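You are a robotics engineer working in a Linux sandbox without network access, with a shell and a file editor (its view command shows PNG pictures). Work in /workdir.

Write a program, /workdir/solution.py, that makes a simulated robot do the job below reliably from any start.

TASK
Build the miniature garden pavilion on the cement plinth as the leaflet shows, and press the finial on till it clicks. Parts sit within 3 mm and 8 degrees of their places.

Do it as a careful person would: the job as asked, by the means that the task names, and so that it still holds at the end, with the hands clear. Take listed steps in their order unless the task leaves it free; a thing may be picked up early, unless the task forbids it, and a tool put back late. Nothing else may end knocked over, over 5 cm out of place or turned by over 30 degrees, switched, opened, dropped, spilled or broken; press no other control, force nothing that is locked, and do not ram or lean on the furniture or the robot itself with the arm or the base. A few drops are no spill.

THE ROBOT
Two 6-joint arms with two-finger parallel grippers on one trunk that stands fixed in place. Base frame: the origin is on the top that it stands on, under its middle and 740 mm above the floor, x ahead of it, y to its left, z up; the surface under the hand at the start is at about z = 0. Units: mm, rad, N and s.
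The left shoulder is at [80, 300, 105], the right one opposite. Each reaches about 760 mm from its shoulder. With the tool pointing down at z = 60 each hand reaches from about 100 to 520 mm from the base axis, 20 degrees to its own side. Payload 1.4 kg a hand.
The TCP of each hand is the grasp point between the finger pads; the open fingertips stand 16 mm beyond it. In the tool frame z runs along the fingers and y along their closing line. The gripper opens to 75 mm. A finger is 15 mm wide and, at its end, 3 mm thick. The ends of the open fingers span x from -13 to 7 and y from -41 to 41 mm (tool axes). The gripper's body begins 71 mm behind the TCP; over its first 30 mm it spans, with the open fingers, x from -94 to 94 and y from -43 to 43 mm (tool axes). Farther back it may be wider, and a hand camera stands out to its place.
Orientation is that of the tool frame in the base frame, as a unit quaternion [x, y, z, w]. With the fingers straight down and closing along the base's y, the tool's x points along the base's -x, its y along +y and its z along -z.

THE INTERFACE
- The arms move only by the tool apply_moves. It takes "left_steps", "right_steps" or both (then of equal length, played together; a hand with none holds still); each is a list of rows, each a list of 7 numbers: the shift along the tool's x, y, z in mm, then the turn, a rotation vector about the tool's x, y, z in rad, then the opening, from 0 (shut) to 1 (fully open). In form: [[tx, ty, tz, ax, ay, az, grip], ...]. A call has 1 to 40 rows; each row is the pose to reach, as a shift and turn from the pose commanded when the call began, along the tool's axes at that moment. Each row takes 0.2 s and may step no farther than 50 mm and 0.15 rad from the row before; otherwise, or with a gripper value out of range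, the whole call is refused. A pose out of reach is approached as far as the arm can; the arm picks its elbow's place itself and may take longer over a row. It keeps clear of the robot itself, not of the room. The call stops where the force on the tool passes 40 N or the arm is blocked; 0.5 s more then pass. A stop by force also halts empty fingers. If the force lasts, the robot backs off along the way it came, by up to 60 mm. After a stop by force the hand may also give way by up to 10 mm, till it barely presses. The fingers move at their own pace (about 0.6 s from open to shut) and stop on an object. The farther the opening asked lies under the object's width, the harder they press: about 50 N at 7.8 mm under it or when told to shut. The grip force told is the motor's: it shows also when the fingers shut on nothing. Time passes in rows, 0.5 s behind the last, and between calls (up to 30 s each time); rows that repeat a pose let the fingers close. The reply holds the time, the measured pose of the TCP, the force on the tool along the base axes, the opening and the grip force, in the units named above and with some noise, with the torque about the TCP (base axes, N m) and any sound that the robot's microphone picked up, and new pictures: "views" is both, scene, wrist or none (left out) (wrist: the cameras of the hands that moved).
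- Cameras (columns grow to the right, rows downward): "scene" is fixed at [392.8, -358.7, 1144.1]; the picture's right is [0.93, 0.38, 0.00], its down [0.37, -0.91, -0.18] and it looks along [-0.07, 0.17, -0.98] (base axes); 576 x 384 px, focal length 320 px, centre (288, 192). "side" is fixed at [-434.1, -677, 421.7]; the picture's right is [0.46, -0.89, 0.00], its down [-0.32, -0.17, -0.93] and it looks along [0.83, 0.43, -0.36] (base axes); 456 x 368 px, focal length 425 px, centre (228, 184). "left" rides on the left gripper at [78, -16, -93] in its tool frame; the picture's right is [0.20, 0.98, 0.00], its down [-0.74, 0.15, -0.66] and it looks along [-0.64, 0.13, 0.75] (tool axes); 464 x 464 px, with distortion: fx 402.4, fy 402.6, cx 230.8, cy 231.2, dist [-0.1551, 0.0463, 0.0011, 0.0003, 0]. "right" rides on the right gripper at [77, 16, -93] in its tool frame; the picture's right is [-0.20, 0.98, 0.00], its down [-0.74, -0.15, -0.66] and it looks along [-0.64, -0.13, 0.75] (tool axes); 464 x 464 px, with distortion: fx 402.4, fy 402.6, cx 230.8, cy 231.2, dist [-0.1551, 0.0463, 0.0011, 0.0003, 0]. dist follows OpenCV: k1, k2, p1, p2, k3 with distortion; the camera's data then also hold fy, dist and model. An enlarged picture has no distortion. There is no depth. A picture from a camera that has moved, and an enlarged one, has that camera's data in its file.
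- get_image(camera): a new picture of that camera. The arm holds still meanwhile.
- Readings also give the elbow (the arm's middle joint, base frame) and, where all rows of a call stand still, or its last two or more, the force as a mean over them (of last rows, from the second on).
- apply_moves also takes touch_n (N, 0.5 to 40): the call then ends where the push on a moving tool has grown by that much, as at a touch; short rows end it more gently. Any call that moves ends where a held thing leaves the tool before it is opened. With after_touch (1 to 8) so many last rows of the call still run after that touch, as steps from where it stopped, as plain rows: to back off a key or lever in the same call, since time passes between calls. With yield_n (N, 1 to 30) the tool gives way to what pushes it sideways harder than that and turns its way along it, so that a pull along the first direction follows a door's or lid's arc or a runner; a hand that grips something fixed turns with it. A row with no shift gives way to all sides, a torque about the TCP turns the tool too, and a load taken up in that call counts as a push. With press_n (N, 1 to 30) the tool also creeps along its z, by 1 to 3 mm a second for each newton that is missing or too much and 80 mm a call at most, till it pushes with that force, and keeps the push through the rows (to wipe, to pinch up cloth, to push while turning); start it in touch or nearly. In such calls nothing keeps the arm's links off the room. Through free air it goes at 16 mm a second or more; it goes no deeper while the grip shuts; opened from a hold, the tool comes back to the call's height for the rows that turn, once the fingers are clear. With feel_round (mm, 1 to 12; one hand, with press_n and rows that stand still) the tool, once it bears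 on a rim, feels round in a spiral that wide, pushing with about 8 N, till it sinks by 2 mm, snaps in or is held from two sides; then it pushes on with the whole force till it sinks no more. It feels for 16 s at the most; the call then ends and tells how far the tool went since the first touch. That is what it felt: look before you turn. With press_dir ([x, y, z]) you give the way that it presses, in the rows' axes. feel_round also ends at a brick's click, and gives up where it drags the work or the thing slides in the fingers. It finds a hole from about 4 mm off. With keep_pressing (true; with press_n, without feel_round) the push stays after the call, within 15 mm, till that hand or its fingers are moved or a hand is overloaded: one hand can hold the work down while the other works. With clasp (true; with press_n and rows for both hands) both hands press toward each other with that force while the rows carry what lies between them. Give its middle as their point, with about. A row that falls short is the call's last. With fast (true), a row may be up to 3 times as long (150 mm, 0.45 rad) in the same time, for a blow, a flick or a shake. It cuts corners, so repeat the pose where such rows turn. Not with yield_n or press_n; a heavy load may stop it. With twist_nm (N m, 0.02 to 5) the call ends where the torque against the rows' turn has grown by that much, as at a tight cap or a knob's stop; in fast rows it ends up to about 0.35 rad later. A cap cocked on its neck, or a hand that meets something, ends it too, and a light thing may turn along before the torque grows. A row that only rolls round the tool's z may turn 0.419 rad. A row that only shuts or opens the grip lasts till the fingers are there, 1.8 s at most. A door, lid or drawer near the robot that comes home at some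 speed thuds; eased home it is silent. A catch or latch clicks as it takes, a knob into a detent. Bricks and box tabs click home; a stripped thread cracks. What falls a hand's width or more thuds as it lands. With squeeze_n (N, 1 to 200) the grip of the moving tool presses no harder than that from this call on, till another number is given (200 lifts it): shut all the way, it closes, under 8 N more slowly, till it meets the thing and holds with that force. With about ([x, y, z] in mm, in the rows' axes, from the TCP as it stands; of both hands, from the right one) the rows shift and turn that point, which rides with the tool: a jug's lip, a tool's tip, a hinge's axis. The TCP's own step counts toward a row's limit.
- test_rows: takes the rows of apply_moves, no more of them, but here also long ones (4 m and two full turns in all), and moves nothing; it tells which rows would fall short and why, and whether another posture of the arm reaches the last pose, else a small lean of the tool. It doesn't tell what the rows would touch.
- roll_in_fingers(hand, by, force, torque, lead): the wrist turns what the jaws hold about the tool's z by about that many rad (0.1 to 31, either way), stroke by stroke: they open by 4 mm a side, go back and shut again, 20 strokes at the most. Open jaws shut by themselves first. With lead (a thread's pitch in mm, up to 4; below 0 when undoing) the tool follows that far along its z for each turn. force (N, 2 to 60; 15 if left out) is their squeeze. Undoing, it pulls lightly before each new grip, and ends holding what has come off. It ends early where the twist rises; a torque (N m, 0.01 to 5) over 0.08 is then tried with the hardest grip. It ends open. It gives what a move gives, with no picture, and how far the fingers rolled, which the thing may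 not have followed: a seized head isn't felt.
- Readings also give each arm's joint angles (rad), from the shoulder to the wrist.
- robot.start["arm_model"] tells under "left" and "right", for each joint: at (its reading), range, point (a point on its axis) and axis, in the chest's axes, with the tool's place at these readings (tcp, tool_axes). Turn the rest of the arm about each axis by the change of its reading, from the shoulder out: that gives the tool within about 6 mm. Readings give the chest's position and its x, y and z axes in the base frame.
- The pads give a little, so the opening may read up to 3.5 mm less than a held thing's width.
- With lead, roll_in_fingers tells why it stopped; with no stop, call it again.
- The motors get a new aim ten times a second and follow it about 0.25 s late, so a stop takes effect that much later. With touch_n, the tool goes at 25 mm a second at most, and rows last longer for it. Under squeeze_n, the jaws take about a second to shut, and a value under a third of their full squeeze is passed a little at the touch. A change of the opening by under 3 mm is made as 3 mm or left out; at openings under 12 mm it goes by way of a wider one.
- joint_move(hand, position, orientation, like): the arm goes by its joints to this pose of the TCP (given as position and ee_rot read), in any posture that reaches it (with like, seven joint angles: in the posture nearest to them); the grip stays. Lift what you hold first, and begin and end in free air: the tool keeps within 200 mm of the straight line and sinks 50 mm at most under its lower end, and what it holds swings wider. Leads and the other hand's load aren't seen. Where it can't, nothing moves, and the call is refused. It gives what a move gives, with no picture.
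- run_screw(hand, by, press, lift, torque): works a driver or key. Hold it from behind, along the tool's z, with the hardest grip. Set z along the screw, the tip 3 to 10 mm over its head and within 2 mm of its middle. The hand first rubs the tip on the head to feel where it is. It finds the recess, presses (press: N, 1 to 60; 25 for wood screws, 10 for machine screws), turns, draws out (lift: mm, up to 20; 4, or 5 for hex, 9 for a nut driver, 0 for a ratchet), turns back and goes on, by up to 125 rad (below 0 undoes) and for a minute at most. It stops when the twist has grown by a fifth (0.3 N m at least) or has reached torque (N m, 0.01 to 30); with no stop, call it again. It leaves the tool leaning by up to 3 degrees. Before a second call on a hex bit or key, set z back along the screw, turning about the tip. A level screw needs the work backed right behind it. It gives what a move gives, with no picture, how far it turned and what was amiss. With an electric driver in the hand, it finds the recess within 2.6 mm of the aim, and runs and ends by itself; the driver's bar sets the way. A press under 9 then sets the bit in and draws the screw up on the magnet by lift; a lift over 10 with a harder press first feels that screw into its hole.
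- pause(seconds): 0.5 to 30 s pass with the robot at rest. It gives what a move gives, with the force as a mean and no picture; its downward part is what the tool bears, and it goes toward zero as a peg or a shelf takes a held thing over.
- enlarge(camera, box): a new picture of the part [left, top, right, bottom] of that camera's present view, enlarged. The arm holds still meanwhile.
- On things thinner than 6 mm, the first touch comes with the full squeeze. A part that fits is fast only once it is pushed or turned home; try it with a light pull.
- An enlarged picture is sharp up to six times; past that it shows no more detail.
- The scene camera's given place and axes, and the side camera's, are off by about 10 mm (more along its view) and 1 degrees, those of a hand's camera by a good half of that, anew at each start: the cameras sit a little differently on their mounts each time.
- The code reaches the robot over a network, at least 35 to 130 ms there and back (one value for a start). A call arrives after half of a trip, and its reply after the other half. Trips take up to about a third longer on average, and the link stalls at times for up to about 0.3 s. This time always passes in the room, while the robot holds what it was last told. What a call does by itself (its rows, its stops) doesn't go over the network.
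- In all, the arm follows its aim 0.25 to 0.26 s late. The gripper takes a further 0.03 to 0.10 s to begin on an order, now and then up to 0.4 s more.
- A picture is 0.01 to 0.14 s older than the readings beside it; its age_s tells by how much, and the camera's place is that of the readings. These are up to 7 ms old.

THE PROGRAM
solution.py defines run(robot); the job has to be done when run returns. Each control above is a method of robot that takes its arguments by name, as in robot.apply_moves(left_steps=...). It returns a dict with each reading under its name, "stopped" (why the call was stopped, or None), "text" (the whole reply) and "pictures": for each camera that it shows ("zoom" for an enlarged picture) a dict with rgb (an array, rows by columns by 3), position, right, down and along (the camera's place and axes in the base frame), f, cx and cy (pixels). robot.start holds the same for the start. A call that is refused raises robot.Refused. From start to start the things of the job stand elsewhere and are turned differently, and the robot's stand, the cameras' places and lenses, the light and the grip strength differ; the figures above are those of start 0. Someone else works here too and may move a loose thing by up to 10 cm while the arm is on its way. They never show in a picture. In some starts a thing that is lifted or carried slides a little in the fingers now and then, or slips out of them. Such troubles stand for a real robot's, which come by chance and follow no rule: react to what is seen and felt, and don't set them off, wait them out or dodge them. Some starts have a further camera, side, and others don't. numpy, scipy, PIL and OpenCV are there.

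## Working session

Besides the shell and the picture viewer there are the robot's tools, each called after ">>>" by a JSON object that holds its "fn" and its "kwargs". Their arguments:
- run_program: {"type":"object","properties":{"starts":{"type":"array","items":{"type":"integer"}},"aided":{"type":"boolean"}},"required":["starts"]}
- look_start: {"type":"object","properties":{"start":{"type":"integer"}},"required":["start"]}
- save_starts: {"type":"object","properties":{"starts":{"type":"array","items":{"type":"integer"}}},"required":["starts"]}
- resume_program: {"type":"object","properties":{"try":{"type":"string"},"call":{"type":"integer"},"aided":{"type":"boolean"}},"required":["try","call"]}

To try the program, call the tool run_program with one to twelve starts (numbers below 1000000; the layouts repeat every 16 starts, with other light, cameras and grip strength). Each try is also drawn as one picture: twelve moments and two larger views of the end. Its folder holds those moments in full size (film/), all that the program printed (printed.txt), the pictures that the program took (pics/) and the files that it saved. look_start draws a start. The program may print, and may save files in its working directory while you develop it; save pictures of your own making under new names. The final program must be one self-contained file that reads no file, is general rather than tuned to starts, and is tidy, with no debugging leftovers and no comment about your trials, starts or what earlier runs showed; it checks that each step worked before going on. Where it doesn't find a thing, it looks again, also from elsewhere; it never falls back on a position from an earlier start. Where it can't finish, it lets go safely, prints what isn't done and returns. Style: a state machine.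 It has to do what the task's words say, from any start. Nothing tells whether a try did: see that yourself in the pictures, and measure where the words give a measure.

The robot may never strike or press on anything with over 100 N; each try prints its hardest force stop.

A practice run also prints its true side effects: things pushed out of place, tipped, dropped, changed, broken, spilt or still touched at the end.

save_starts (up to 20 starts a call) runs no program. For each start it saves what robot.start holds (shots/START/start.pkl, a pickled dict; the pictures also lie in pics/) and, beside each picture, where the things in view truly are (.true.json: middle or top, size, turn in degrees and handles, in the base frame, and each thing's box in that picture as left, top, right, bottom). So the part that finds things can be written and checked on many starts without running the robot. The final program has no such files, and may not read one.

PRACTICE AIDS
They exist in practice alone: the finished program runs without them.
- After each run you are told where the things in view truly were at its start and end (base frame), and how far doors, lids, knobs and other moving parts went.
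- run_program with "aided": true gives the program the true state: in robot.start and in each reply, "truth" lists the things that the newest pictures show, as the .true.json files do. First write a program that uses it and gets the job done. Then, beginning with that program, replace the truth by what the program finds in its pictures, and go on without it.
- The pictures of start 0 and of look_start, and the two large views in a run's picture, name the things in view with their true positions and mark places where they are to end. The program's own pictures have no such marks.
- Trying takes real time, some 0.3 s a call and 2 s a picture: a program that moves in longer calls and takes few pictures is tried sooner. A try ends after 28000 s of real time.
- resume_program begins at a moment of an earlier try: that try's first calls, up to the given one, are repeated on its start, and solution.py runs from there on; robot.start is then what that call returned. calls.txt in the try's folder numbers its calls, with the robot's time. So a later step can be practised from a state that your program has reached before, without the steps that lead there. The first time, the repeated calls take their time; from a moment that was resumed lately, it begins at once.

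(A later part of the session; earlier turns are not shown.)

```bash
cd /workdir; cat src/60_world.py src/70_plan.py
```

```text
# ----------------------------------------------------------------------------
# The things on the table: keeping track of them, and finding them anew.
# ----------------------------------------------------------------------------

def level_grid(low, high, cell, z):
    return np.stack(np.meshgrid(np.arange(low[0], high[0], cell), np.arange(low[1], high[1], cell), z, indexing="ij"), -1)[:, :, 0]


def on_top(T, shift, degrees, play=0.1):
    """The covariance of a pose T that is unsure along the top, and by play against it."""
    return in_axes(T[:3, :3], spread((shift, shift, play), (play, play, degrees)))


def about_pads(T, covariance):
    """A covariance given at the finger pads along the tool's axes, for a thing with the pose T in the tool."""
    A = adjoint(inverse(T) @ pose(p=PAD))
    return A @ covariance @ A.T


class World:
    """loaded: whether the posts and panels have been placed in the holder; snug: whether a part lies so awkwardly
    that the arms make do with less room than usual."""
    REACH = np.array([(-100.0, -900.0), (900.0, 900.0)])
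    MAST = Shape().block(circle(40, n=12), 0, 900).block(circle(62, n=12), 0, 45)
    ARM_BASE = Shape().block(square(90, -20), 0, 110).block(rectangle(80, 210, -35), 0, 12)

    def __init__(self, robot):
        self.robot, self.belief, self.sounds = robot, Belief(), []
        self.arms = [Arm(robot, self.belief, side, self.sounds) for side in ("left", "right")]
        first = robot.start["pictures"]["scene"]
        self.scene = Camera(self.belief, None, told_pose(first), spread((7, 7, 13), 0.8), first)
        self.leaflet, self.plinth, self.rack = [Thing(self.belief, kind) for kind in (LEAFLET, PLINTH, RACK)]
        self.parts = [Thing(self.belief, place.kind) for step in LEAFLET_STEPS for place in step]
        self.things = [self.leaflet, self.plinth, self.rack] + sorted(self.parts, key=lambda part: -part.shape.radius)
        self.fixtures = [(self.MAST, np.eye(4))] + [(self.ARM_BASE, flat_pose(*arm.chain.base[:2])) for arm in self.arms]
        self.overview, self.loaded, self.snug = None, False, False

    @property
    def clicked(self):
        """Whether the finial was heard to click on, and not to pop off again."""
        return bool(self.sounds) and self.sounds[-1] != "pop"

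    @property
    def pick_play(self):
        """By how much the fingers open wider than what they are to take."""
        return 9 if self.snug else PICK_PLAY

    def held(self, thing):
        return any(arm.held is thing for arm in self.arms)

    def top(self):
        """The corners of the table top, as far as it shows or things stand on it."""
        if self.overview is None:
            return self.REACH
        grid = level_grid(*self.REACH, 10, 0)
        blue = cv2.morphologyEx(self.overview.at(self.overview.mask(TOP), grid), cv2.MORPH_OPEN, np.ones((7, 7))) > 0.5
        corners = [carry(thing.T, thing.shape.corners) for thing in self.things if thing.known]
        points = np.vstack([grid[blue], *corners, *(each - 100 * Y for each in corners)])
        return np.array([points.min(0)[:2], points.max(0)[:2]])

    def other(self, arm):
        return next(each for each in self.arms if each is not arm)

    def room(self, arm, without=(), extra=(), now=False):
        """What this arm has to keep clear of, with the other one at home. Walls bound the top ahead and to the right.
        now: with both arms where they are, and free to leave from there."""
        bodies = [(thing.shape, thing.T) for thing in self.things if thing.known and not self.held(thing) and thing not in without]
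        other, ((_, right), (far, left)) = self.other(arm), self.top()
        spheres = other.balls(other.q if now else other.HOME)
        if now and other.held:
            spheres = np.vstack([spheres, carry(other.held.T, other.held.shape.skin[:15])])
        room = Room(self.fixtures + bodies + list(extra), [(-380, right + 30), (far, left + 150)], spheres, 95 if self.snug else 130)
        if now:
            room.cramped = np.maximum(10 - room.measure(arm, arm.q, arm.opening, arm.load())[1], 0)
        return room

    def ground(self, points):
        """How high the top, or the plinth or the holder on it, is under these points."""
        heights = np.zeros(points.shape[:-1])
        for support in self.plinth, self.rack:
            local = carry(inverse(support.T), points)
            for corners in support.shape.solids * support.known:
                inside = ((local > corners.min(0)) & (local < corners.max(0)))[..., :2].all(-1)
                heights = np.maximum(heights, inside * corners[:, 2].max())
        return heights

    def headroom(self, thing):
        return self.room(self.arms[0], without=[thing]).headroom(carry(thing.T, thing.shape.skin))

    def side_views(self, arm, things):
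        """Postures in which the other hand's camera sees these things well and from another side than this arm's, the best first."""
        idle, point = self.other(arm), things[-1].middle
        covers = [(thing.shape, thing.T, -0.12) for thing in self.things if thing.known] + [(*cover, 2) for cover in arm.covers()]

        def merit(q):
            tool = idle.tool_at(q)
            camera, shown = tool @ idle.camera.local, 0
            for thing in things:
                skin = thing.shape.skin
                points = carry(thing.T, skin[skin[:, 2] < 45][:100] if thing is things[-1] else skin[:100])
                seen = carry(inverse(camera), points)
                hidden = [(np.abs(seen[:, :2]) > 0.6 * seen[:, 2:]).any(1)]
                for shape, T, halo in covers + [(gripper_shape(round(FULL_GAP)), tool, 5)]:
                    hidden.append(shape.hides(carry(inverse(T), points), carry(inverse(T), camera[:3, 3]), halo))
                shown += np.sqrt(1 - np.any(hidden, 0).mean()) * (1 if thing is things[-1] else 1 / (len(things) - 1))
            ray = unit(camera[:3, 3] - point)
            return 6 * shown - length(camera[:3, 3] - point) / 300 - 1.5 * (ray @ unit(arm.camera.T[:3, 3] - point)) ** 2 - ray[2] ** 2

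        room, usual = self.room(idle, now=True), self.room(idle, now=True)
        for room.apart in 185, 155, 130:
            postures = sorted(viewpoints(idle, room, point, 280, 700, 40, aslant=True), key=merit, reverse=True)
            yield from (q for q in postures[:6] if route(idle, usual, q) is not None)

    def seat(self, place):
        """A place's pose in the room, going by where the parts that hold it there have come to stand."""
        holders = [part for part in self.parts if part.place and part.kind is place.on
                   and length((part.place.T - place.T)[:2, 3]) < 75]
        if not holders:
            return self.plinth.T @ place.T
        marks = [(0, 0, 90)] if place.on is POST else at_height(CORNERS, place.T[2, 3] - holders[0].place.T[2, 3])
        ideal = np.vstack([carry(part.place.T, marks) for part in holders])
        real = np.vstack([carry(part.local, marks) for part in holders])
        a, b = [(points - points.mean(0))[:, :2] @ [1, 1j] for points in (ideal, real)]
        middle = ideal.mean(0) + np.clip((real - ideal).mean(0), [-3, -3, -0.5], [3, 3, 1.2])
        fitted = flat_pose(*middle, np.angle(b @ a.conj())) @ flat_pose(*-ideal.mean(0))
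        return self.plinth.T @ fitted @ place.T

    def sits(self, part, place):
        """Whether a part is down in its seat, which leaves it no play to the sides."""
        off = gap(nearest_equal(part.kind, self.seat(place), part.T), part.T)
        return part.known and length(off[:2]) < 4.5 and abs(off[2]) < (5 if part.kind is FINIAL else 2.7) and length(off[3:]) < 4.5 * DEG

    def sight(self, thing, view, covered=True):
        """The thing as it is expected in the view, with all that may hide it."""
        back, beside, before = inverse(view.camera.T), [], []
        for other in self.things * covered:
            in_line = Balls(other.middle[None], other.shape.radius).hides(thing.middle[None], view.camera.T[:3, 3], thing.shape.radius)
            if other is thing or not other.known or not in_line[0]:
                continue
            if self.held(thing) or self.held(other):
                before.append((other.shape, back @ other.T, 0.5))
            else:
                beside.append((other.shape, inverse(thing.T) @ other.T, -0.12))
        for arm in self.arms:
            if view.camera is arm.camera:
                before.append((gripper_shape(round(arm.gap)), back @ arm.tool.T, 0.8))
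            elif view.camera is self.scene:
                before.append((Balls(arm.balls(arm.q), 45), back, 0))
            elif thing is arm.held:
                beside += [(shape, inverse(thing.T) @ T, 1) for shape, T in arm.covers()]
            else:
                before += [(shape, back @ T, 2) for shape, T in arm.covers()]
        return Sight(view, thing.shape, back @ thing.T, thing.covariance(view.camera), beside, before)

    def take_in(self, frame, sight):
        noise = 0.08 + 0.22 * length(sight.T[:3, 3]) / min(sight.view.f, 900) + 4 * (frame is self.leaflet)
        floor = spread(noise, max(noise / sight.shape.radius / DEG, 0.06))
        same_spot = self.held(frame) and frame.parent is sight.view.camera.parent
        ray = (1 if same_spot else 0.25) * (sight.shape.middle - inverse(sight.T)[:3, 3]) / sight.shape.radius
        floor[:3, :3] += np.outer(ray, ray)
        self.belief.learn(frame, sight.view.camera, sight.T, sight.information, sight.pull, floor)

    def doubts(self, thing, view):
        """How a thing may have been disturbed since it was last seen. Each entry: the covariance of that,
        the merit under which the expected pose is doubted, and the merit that another pose has to reach."""
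        if self.held(thing):
            play, least = about_pads(thing.local, spread((4, 0.4, 4), (1.5, 7, 1.5))), 0.55 if thing.parent is view.camera.parent else 0.7
            return [(play, 0.8, least), (5 * play, 0.45, max(least, 0.62))]
        if thing.parent is None:
            return [(on_top(thing.T, 8, 5), 0.8, 0.55)]
        if thing.astray:
            return [(spread(3, (5, 5, 15)), 0.8, 0.55)]
        return [(spread((1, 1, 2.5), (2.5, 2.5, 1)), 0.55 if thing.parent is self.rack else 0.75, 0.55)]

    def observe(self, thing, view):
        """Learns from the view. True: the thing is there; False: it is not; None: the view can't tell."""
        sight, colour = self.sight(thing, view), thing.kind.colour
        if sight.sample() < 14:
            return None
        in_sight, added = sight.shares(colour)[0], spread(0, 0)
        sight.search()
        there = sight.is_of(colour) or sight.merit > 0.47 and len(sight.points) > 80
        for play, enough, least in self.doubts(thing, view) if not thing.place or in_sight > 0.3 and thing.kind is not POST else ():
            if sight.merit < enough:
                wide = Sight(view, thing.shape, sight.expected, thing.covariance(view.camera) + play, sight.beside, sight.before).search()
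                if wide.merit > max(sight.merit + 0.12, least) and wide.evidence > sight.evidence and wide.is_of(colour):
                    sight, added, there = wide, play, True
        if there:
            thing.loosen(added)
            self.take_in(thing, sight)
            return True
        return False if in_sight > 0.25 else None

    def observe_fingers(self, arm, view):
        """Learns how the camera sits on the hand."""
        sight = Sight(view, gripper_shape(round(arm.gap, 1)), inverse(arm.camera.local), arm.tool.covariance(arm.camera))
        if sight.search().merit > 0.5:
            self.take_in(arm.tool, sight)

    def spots(self, kind, view):
        """Where the view shows a patch of this kind's colour and size that nothing else accounts for."""
        mask, back = view.mask(kind.colour).copy(), inverse(view.camera.T)
        taken = [carry(thing.T, thing.shape.corners) for thing in self.things
                 if thing.known and (thing is self.leaflet or thing.kind.colour.is_like(kind.colour))]
        taken += [carry(T, solid) for shape, T in self.fixtures for solid in shape.solids if solid[:, 2].max() < 200]
        disc = at_height(circle(52, n=12), 0) @ back[:3, :3]
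        taken += [ball + disc for arm in self.arms if view.camera is not arm.camera for ball in arm.balls(arm.q)]
        for corners in taken:
            if (carry(back, corners)[:, 2] > 10).all():
                outline = cv2.convexHull(view.project(carry(back, corners)).astype(np.int32))
                cv2.polylines(cv2.fillConvexPoly(mask, outline, 0), [outline], True, 0, 4)
        cell = max(kind.shape.radius / 8, 2.5)
        grid = level_grid(*(self.top() + (0 if kind is LEAFLET else [[25], [-25]])), cell, min(kind.shape.middle[2], 15))
        grid[..., 2] += self.ground(grid)
        level, size = view.at(mask, grid), kind.shape.radius / cell
        score = np.subtract(*(cv2.GaussianBlur(level, (0, 0), size * k, borderType=cv2.BORDER_CONSTANT) for k in (0.65, 1.2)))
        peaks = (score == cv2.dilate(score, np.ones((int(size) + 2,) * 2))) & (score > max(0.015, 0.2 * score.max()))
        return grid[peaks][np.argsort(-score[peaks])[:6]]

    def close_up(self, view, point, radius):
        """A sharper view of something that shows too small in the scene camera's."""
        seen = carry(inverse(view.camera.T), point)
        if view.camera is not self.scene or radius * view.f / seen[2] > 40:
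            return view
        box = box_around(self.robot.start["pictures"]["scene"], seen, 0)
        return View(self.robot.enlarge(camera="scene", box=box)["pictures"]["zoom"], self.scene)

    def raised(self, thing, T):
        """Whether a part at T lies on the plinth or the holder, or against them."""
        return thing in self.parts and self.ground(carry(T, thing.shape.skin)).any()

    def trial(self, thing, view, T, covariance, count, draws):
        """Searches for a thing near the pose T; returns how sure it is to be there, and the sight."""
        thing.reset(None, T, covariance)
        sight = self.sight(thing, view).search(count, draws)
        in_sight, coloured = sight.shares(thing.kind.colour)
        apart = max(sight.apartness(thing.kind.colour) / 0.5, 0.85 * self.raised(thing, T))
        return sight.merit * min(1, len(sight.points) / 25, in_sight / 0.5, coloured / 0.4, apart), sight

    def find(self, thing, whole, rests, either_way=False, least=0.5):
        """Searches all of a view for a thing that lies in one of these ways. First it tries where the thing may have
        fallen, and with either_way where it is believed to lie, as it is and turned end for end."""
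        kind, radius = thing.kind, thing.shape.radius
        self.lose(thing)
        last, last_yaw = (thing.parent, thing.local, thing.covariance(thing.parent)), yaw_of(thing.T)
        believed = [thing.T, flat_pose(*thing.middle, np.pi) @ pose(p=-thing.middle) @ thing.T] * either_way
        tried = [self.trial(thing, whole, T, on_top(T, 5, 5, 1), 2, 40) for T in believed]
        tried += [self.trial(thing, self.close_up(whole, T[:3, 3], radius), T, spread(6, 8), 4, 120) for T in thing.fallen]
        spots = list(self.spots(kind, whole))
        for T in thing.fallen[-1:]:
            near = carry(T, kind.shape.middle) + at_height(np.vstack([(0, 0), circle(24, n=6), circle(46, n=11)]), 0)
            spots += [(x, y, z) for (x, y, _), z in zip(near, self.ground(near)) if z]
        for spot in map(np.array, spots):
            if any(merit > 0.75 for merit, _ in tried):
                break
            view, guesses = self.close_up(whole, spot, radius), []
            for rest in rests:
                for yaw in kind.yaws(rest, last_yaw):
                    T = flat_pose(*spot[:2], self.ground(spot[None])[0], yaw) @ rest
                    thing.reset(None, T, on_top(T, 2 + radius / 5, 6))
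                    guesses += [(score, view.camera.T @ T) for score, T in self.sight(thing, view, False).guesses(1)]
            for _, T in sorted(guesses, key=lambda each: -each[0])[:5]:
                tried.append(self.trial(thing, view, T, on_top(T, 2 + radius / 40, 5, 6 if self.raised(thing, T) else 1), 1, 12))
        merit, sight = max(tried, key=lambda each: each[0], default=(0, None))
        if merit <= least:
            thing.reset(*last)
            return False
        T = whole.camera.T @ sight.T
        if self.raised(thing, T):
            support = min(self.plinth, self.rack, key=lambda support: length(support.middle - T[:3, 3]))
            thing.reset(support, inverse(support.T) @ T, spread(4, 6))
            thing.known, thing.sunk = True, max(-self.headroom(thing), 0)
        else:
            self.lay(thing, T, 100, 30)
        self.take_in(thing, sight)
        thing.astray = thing.parent is not None
        return True

    def lay(self, thing, T, shift, degrees):
        """Takes a thing to lie on the top, in the way that is nearest to T."""
        T, rest = max(((equal, rest) for equal in thing.kind.equals(T) for rest in thing.kind.rests), key=lambda pair: pair[0][2, :3] @ pair[1][2, :3])
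        T = flat_pose(*carry(T, thing.shape.middle)[:2], 0, yaw_of(T @ inverse(rest))) @ rest
        thing.reset(None, T, on_top(T, shift, degrees, 0.1 if lean_of(rest) < 0.1 else 0.7))
        thing.known, thing.sunk = True, 0

    def lose(self, thing):
        thing.known, thing.place = False, None

    def let_fall(self, part, place):
        """Takes a part to have fallen from where it last was: straight down, or into its place if that was under it."""
        self.lose(part)
        below = shifted(part.T, -Z * max(self.headroom(part), 0))
        seats = [nearest_equal(part.kind, self.seat(place), below)] if place else []
        part.fallen = [seat for seat in seats if length((seat - below)[:2, 3]) < 15] + [below]
        part.reset(None, below, spread(6, 8))

    def review(self, view):
        """Checks all that lies loose. The plinth and the holder, which may be covered, count as moved only if they show elsewhere."""
        for thing in self.things:
            if thing.known and thing.parent is None and self.observe(thing, view) is False:
                self.lose(thing)
                if thing in (self.plinth, self.rack):
                    self.find(thing, view, thing.kind.rests)
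                    thing.known = True

    def find_missing(self, view):
        """Searches a view for all that is missing, first in the slot that it was last seen in; returns whether everything is known then."""
        for thing in self.things:
            if not thing.known and thing.parent is not None:
                thing.known = bool(self.observe(thing, view))
            if not thing.known and (self.loaded or thing.kind not in (POST, SCREEN, RAILING)):
                rests = thing.kind.rests[::-1] if thing.kind is FINIAL else thing.kind.rests
                self.find(thing, view, rests if thing.fallen else rests[:1])
                if not (thing.known or thing.fallen) and self.loaded and rests[1:]:
                    self.find(thing, view, rests[1:], least=0.5 if thing.kind is FINIAL else 0.65)
                if thing is self.rack and thing.known and not self.loaded:
                    self.load_rack(view)
        return all(thing.known for thing in self.things)

    def load_rack(self, view):
        """Takes the posts and panels to stand in the holder, which is turned the way that shows them."""
        def redness(T):
            return sum(view.at(view.mask(RED), carry(T @ slot.T, POST.shape.skin)).mean() for slot in RACK_SLOTS if slot.kind is POST)

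        T = max(RACK.equals(self.rack.T), key=redness)
        self.rack.reset(None, T, on_top(T, 20, 3))
        self.observe(self.rack, view)
        for slot in RACK_SLOTS:
            part = next(part for part in self.parts if part.kind is slot.kind and not part.known)
            part.reset(self.rack, slot.T, spread((0.6, 0.6, 0.3), (0.6, 0.6, 0.5)))
            part.known, part.sunk = True, slot.depth
        self.loaded = True

    def scene_view(self):
        """The scene camera's picture, enlarged piece by piece where it shows the table."""
        whole = self.robot.get_image(camera="scene")["pictures"]["scene"]
        view, tiles = View(whole, self.scene), []
        pixels = view.project(carry(inverse(self.scene.T), level_grid(*self.top(), 20, 30))).reshape(-1, 2)
        step = view.size // 3
        for corner in np.unique(pixels[view.contains(pixels)] // step, axis=0) * step:
            box = np.r_[np.maximum(corner - 3, 0), np.minimum(corner + step + 3, view.size)]
            tiles.append(self.robot.enlarge(camera="scene", box=box.astype(int).tolist())["pictures"]["zoom"])
        return View(mosaic(whole, tiles, 3), self.scene)


# ----------------------------------------------------------------------------
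# Choosing the hand and the grasp that take a part to its place.
# ----------------------------------------------------------------------------

LEEWAY_COSTS = np.inf, np.inf, 3, 1.5, 0.5, 0


class Errand:
    """One pick and one put. pick: the tool's pose in the part's frame; put: the part's pose at the end.
    place: None for a stop on the table top. drop: how far the part is left to slide down by itself."""

    def __init__(self, cost, arm, part, grasp, pick, put, place=None, drop=0.0):
        self.cost, self.arm, self.part, self.grasp, self.place, self.drop = cost, arm, part, grasp, place, drop
        self.pick, self.put = inverse(part.T) @ pick, put @ inverse(grasp.T)


def pick_costs(world, arm, part):
    """For each grasp: what it costs to take the part by it, and the tool's pose for that.
    Close to the arm's own base, the robot is asked what it allows."""
    grasps = grasps_of(part.kind)
    if world.held(part):
        costs = np.where((grasps == nearest_grasp(part)) & (arm.held is part), 4.0, np.inf)
        return costs, np.array([part.T @ grasp.T for grasp in grasps])
    room = world.room(arm)
    room.cramped[0] = 36
    costs, tools = grasp_costs(arm, room, part.kind, part.T, grasps, part.sunk + 4, world.pick_play)
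    for k in np.flatnonzero(np.isfinite(costs)):
        q = arm.solve(tools[k])
        if room.measure(arm, q, FULL_GAP)[1][0] < 16:
            costs[k] += LEEWAY_COSTS[arm.leeway(q)]
    return costs + [grasp.cost for grasp in grasps], tools


def nearest_grasp(part):
    """The grasp that is most like the way in which a held part sits in the fingers."""
    pads = pose(p=PAD)
    return min(grasps_of(part.kind), key=lambda grasp: length(gap(pads, part.local @ grasp.T @ pads) * [1, 1, 1, 40, 40, 40]))


def put_costs(world, arm, place, built=()):
    """For each grasp: what it costs to put a part in this place, the tool's pose there and the drop that is left."""
    options = []
    for drop in (0, 15, 30, 45, 60) if place.depth > 50 else (0, 4) if place.depth > 10 else (0,):
        T = shifted(world.seat(place), Z * drop)
        room = world.room(arm, extra=[(place.kind.shape, T)] + [(other.kind.shape, world.seat(other)) for other in built])
        costs, tools = grasp_costs(arm, room, place.kind, T, grasps_of(place.kind), place.depth + 5 - drop, PUT_PLAY)
        options.append((costs + drop / 20 + 0.3 * (drop > 0), tools, np.full(len(costs), drop)))
    best = np.argmin([costs for costs, _, _ in options], 0)
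    return [np.array(each)[best, np.arange(len(best))] for each in zip(*options)]


def hardest_first(world, places):
    """The place that would be hardest to reach once the others are filled."""
    def cost(place):
        others = [other for other in places if other is not place]
        return min(np.min(put_costs(world, arm, place, others)[0] + [grasp.cost for grasp in grasps_of(place.kind)]) for arm in world.arms)

    return max(places, key=cost) if len(places) > 1 else places[0]


def dislike(arm, grasps, shunned):
    """What each grasp costs for being like those that have failed."""
    return np.array([sum(3 / (1 + abs(grasp.tilt - other.tilt) / 10) for hand, other in shunned if hand is arm) for grasp in grasps])


def plan_press(world, place, finial, shunned):
    """The best errand that takes the finial on its pin by the bulb, where the fingers can't slide down it."""
    errands = []
    for arm in world.arms:
        costs, tools = grasp_costs(arm, world.room(arm), FINIAL, finial.T, BULB_GRASPS, 4, PICK_PLAY)
        costs += dislike(arm, BULB_GRASPS, shunned) + [grasp.cost for grasp in BULB_GRASPS]
        errands += [Errand(cost, arm, finial, grasp, tool, tool, place) for cost, grasp, tool in zip(costs, BULB_GRASPS, tools)]
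    return cheapest(errands)


def cheapest(errands):
    return min((errand for errand in errands if np.isfinite(errand.cost)), key=lambda errand: errand.cost, default=None)


def plan(world, place, parts, shunned):
    """The best errand that brings one of these parts to the place, or at least nearer to it; None if there is none."""
    grasps = grasps_of(place.kind)
    puts = {arm: put_costs(world, arm, place) for arm in world.arms}
    picks = {(arm, part): pick_costs(world, arm, part) for arm in world.arms for part in parts}
    errands = []
    for (arm, part), (costs, tools) in picks.items():
        costs += dislike(arm, grasps, shunned) * (2 if world.held(part) else 1)
        k = np.argmin(costs + puts[arm][0])
        errands.append(Errand(costs[k] + puts[arm][0][k], arm, part, grasps[k], tools[k], puts[arm][1][k], place, puts[arm][2][k]))
    best = min(errands, key=lambda errand: errand.cost)
    part = min(parts, key=lambda part: min(picks[arm, part][0].min() for arm in world.arms))
    if best.cost > 13:
        errands += stopovers(world, part, {arm: picks[arm, part] for arm in world.arms}, puts)
    return cheapest(errands) or (plan_set_down(world, part) if world.held(part) else None)


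def plan_set_down(world, part):
    """The best errand that gets a held part onto the top, in whatever way."""
    return cheapest(stopovers(world, part, {arm: pick_costs(world, arm, part) for arm in world.arms}, {}))


def stopovers(world, part, picks, puts):
    """Errands that set a part down on the top where it can be taken anew, by either hand, as puts need it.
    Without puts it may also be set down as it hangs from upright fingers."""
    kind, grasps, random = part.kind, grasps_of(part.kind), np.random.default_rng(0)
    rests = kind.rests + ([] if puts else [kind.shape.resting(tool_axes(0, 0) @ part.local[:3, :3])])
    rooms = {arm: world.room(arm, without=[part]) for arm in world.arms}
    ring = at_height(np.vstack([circle(kind.shape.radius * k + 15) for k in (0, 0.5, 1)]), 6)

    def best_grasp(T, costs, play):
        options = []
        for arm in world.arms:
            some = np.flatnonzero(np.isfinite(costs[arm]))
            there, tools = grasp_costs(arm, rooms[arm], kind, T, grasps[some], 4, play)
            options += [(costs[arm][k] + cost, arm, k, tool) for k, cost, tool in zip(some, there, tools)]
        return min(options, key=lambda option: option[0], default=(np.inf,))

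    errands, onward_costs = [], {arm: puts[arm][0] + [grasp.cost for grasp in grasps] for arm in puts}
    for spot in random.uniform(*(world.top() + [[130], [-130]]), (500, 2)):
        lying = random.integers(len(rests)) * (lean_of(part.T) > 0.5 or kind is FINIAL or not puts)
        T = flat_pose(*spot, 0, random.uniform(0, 2 * np.pi)) @ rests[lying]
        if len(errands) < 25 and rooms[world.arms[0]].freedom(ring + [*spot, 0], 0):
            onward = best_grasp(T, onward_costs, PICK_PLAY)[0] if puts else 0
            cost, *way = best_grasp(T, {arm: picks[arm][0] for arm in world.arms}, PUT_PLAY) if np.isfinite(onward) else (np.inf,)
            if np.isfinite(cost):
                arm, k, tool = way
                errands.append(Errand(cost + onward + 2 + 2 * (lying > 0) + 8 * (kind in (SCREEN, RAILING)), arm, part, grasps[k], picks[arm][1][k], tool))
    return errands
```

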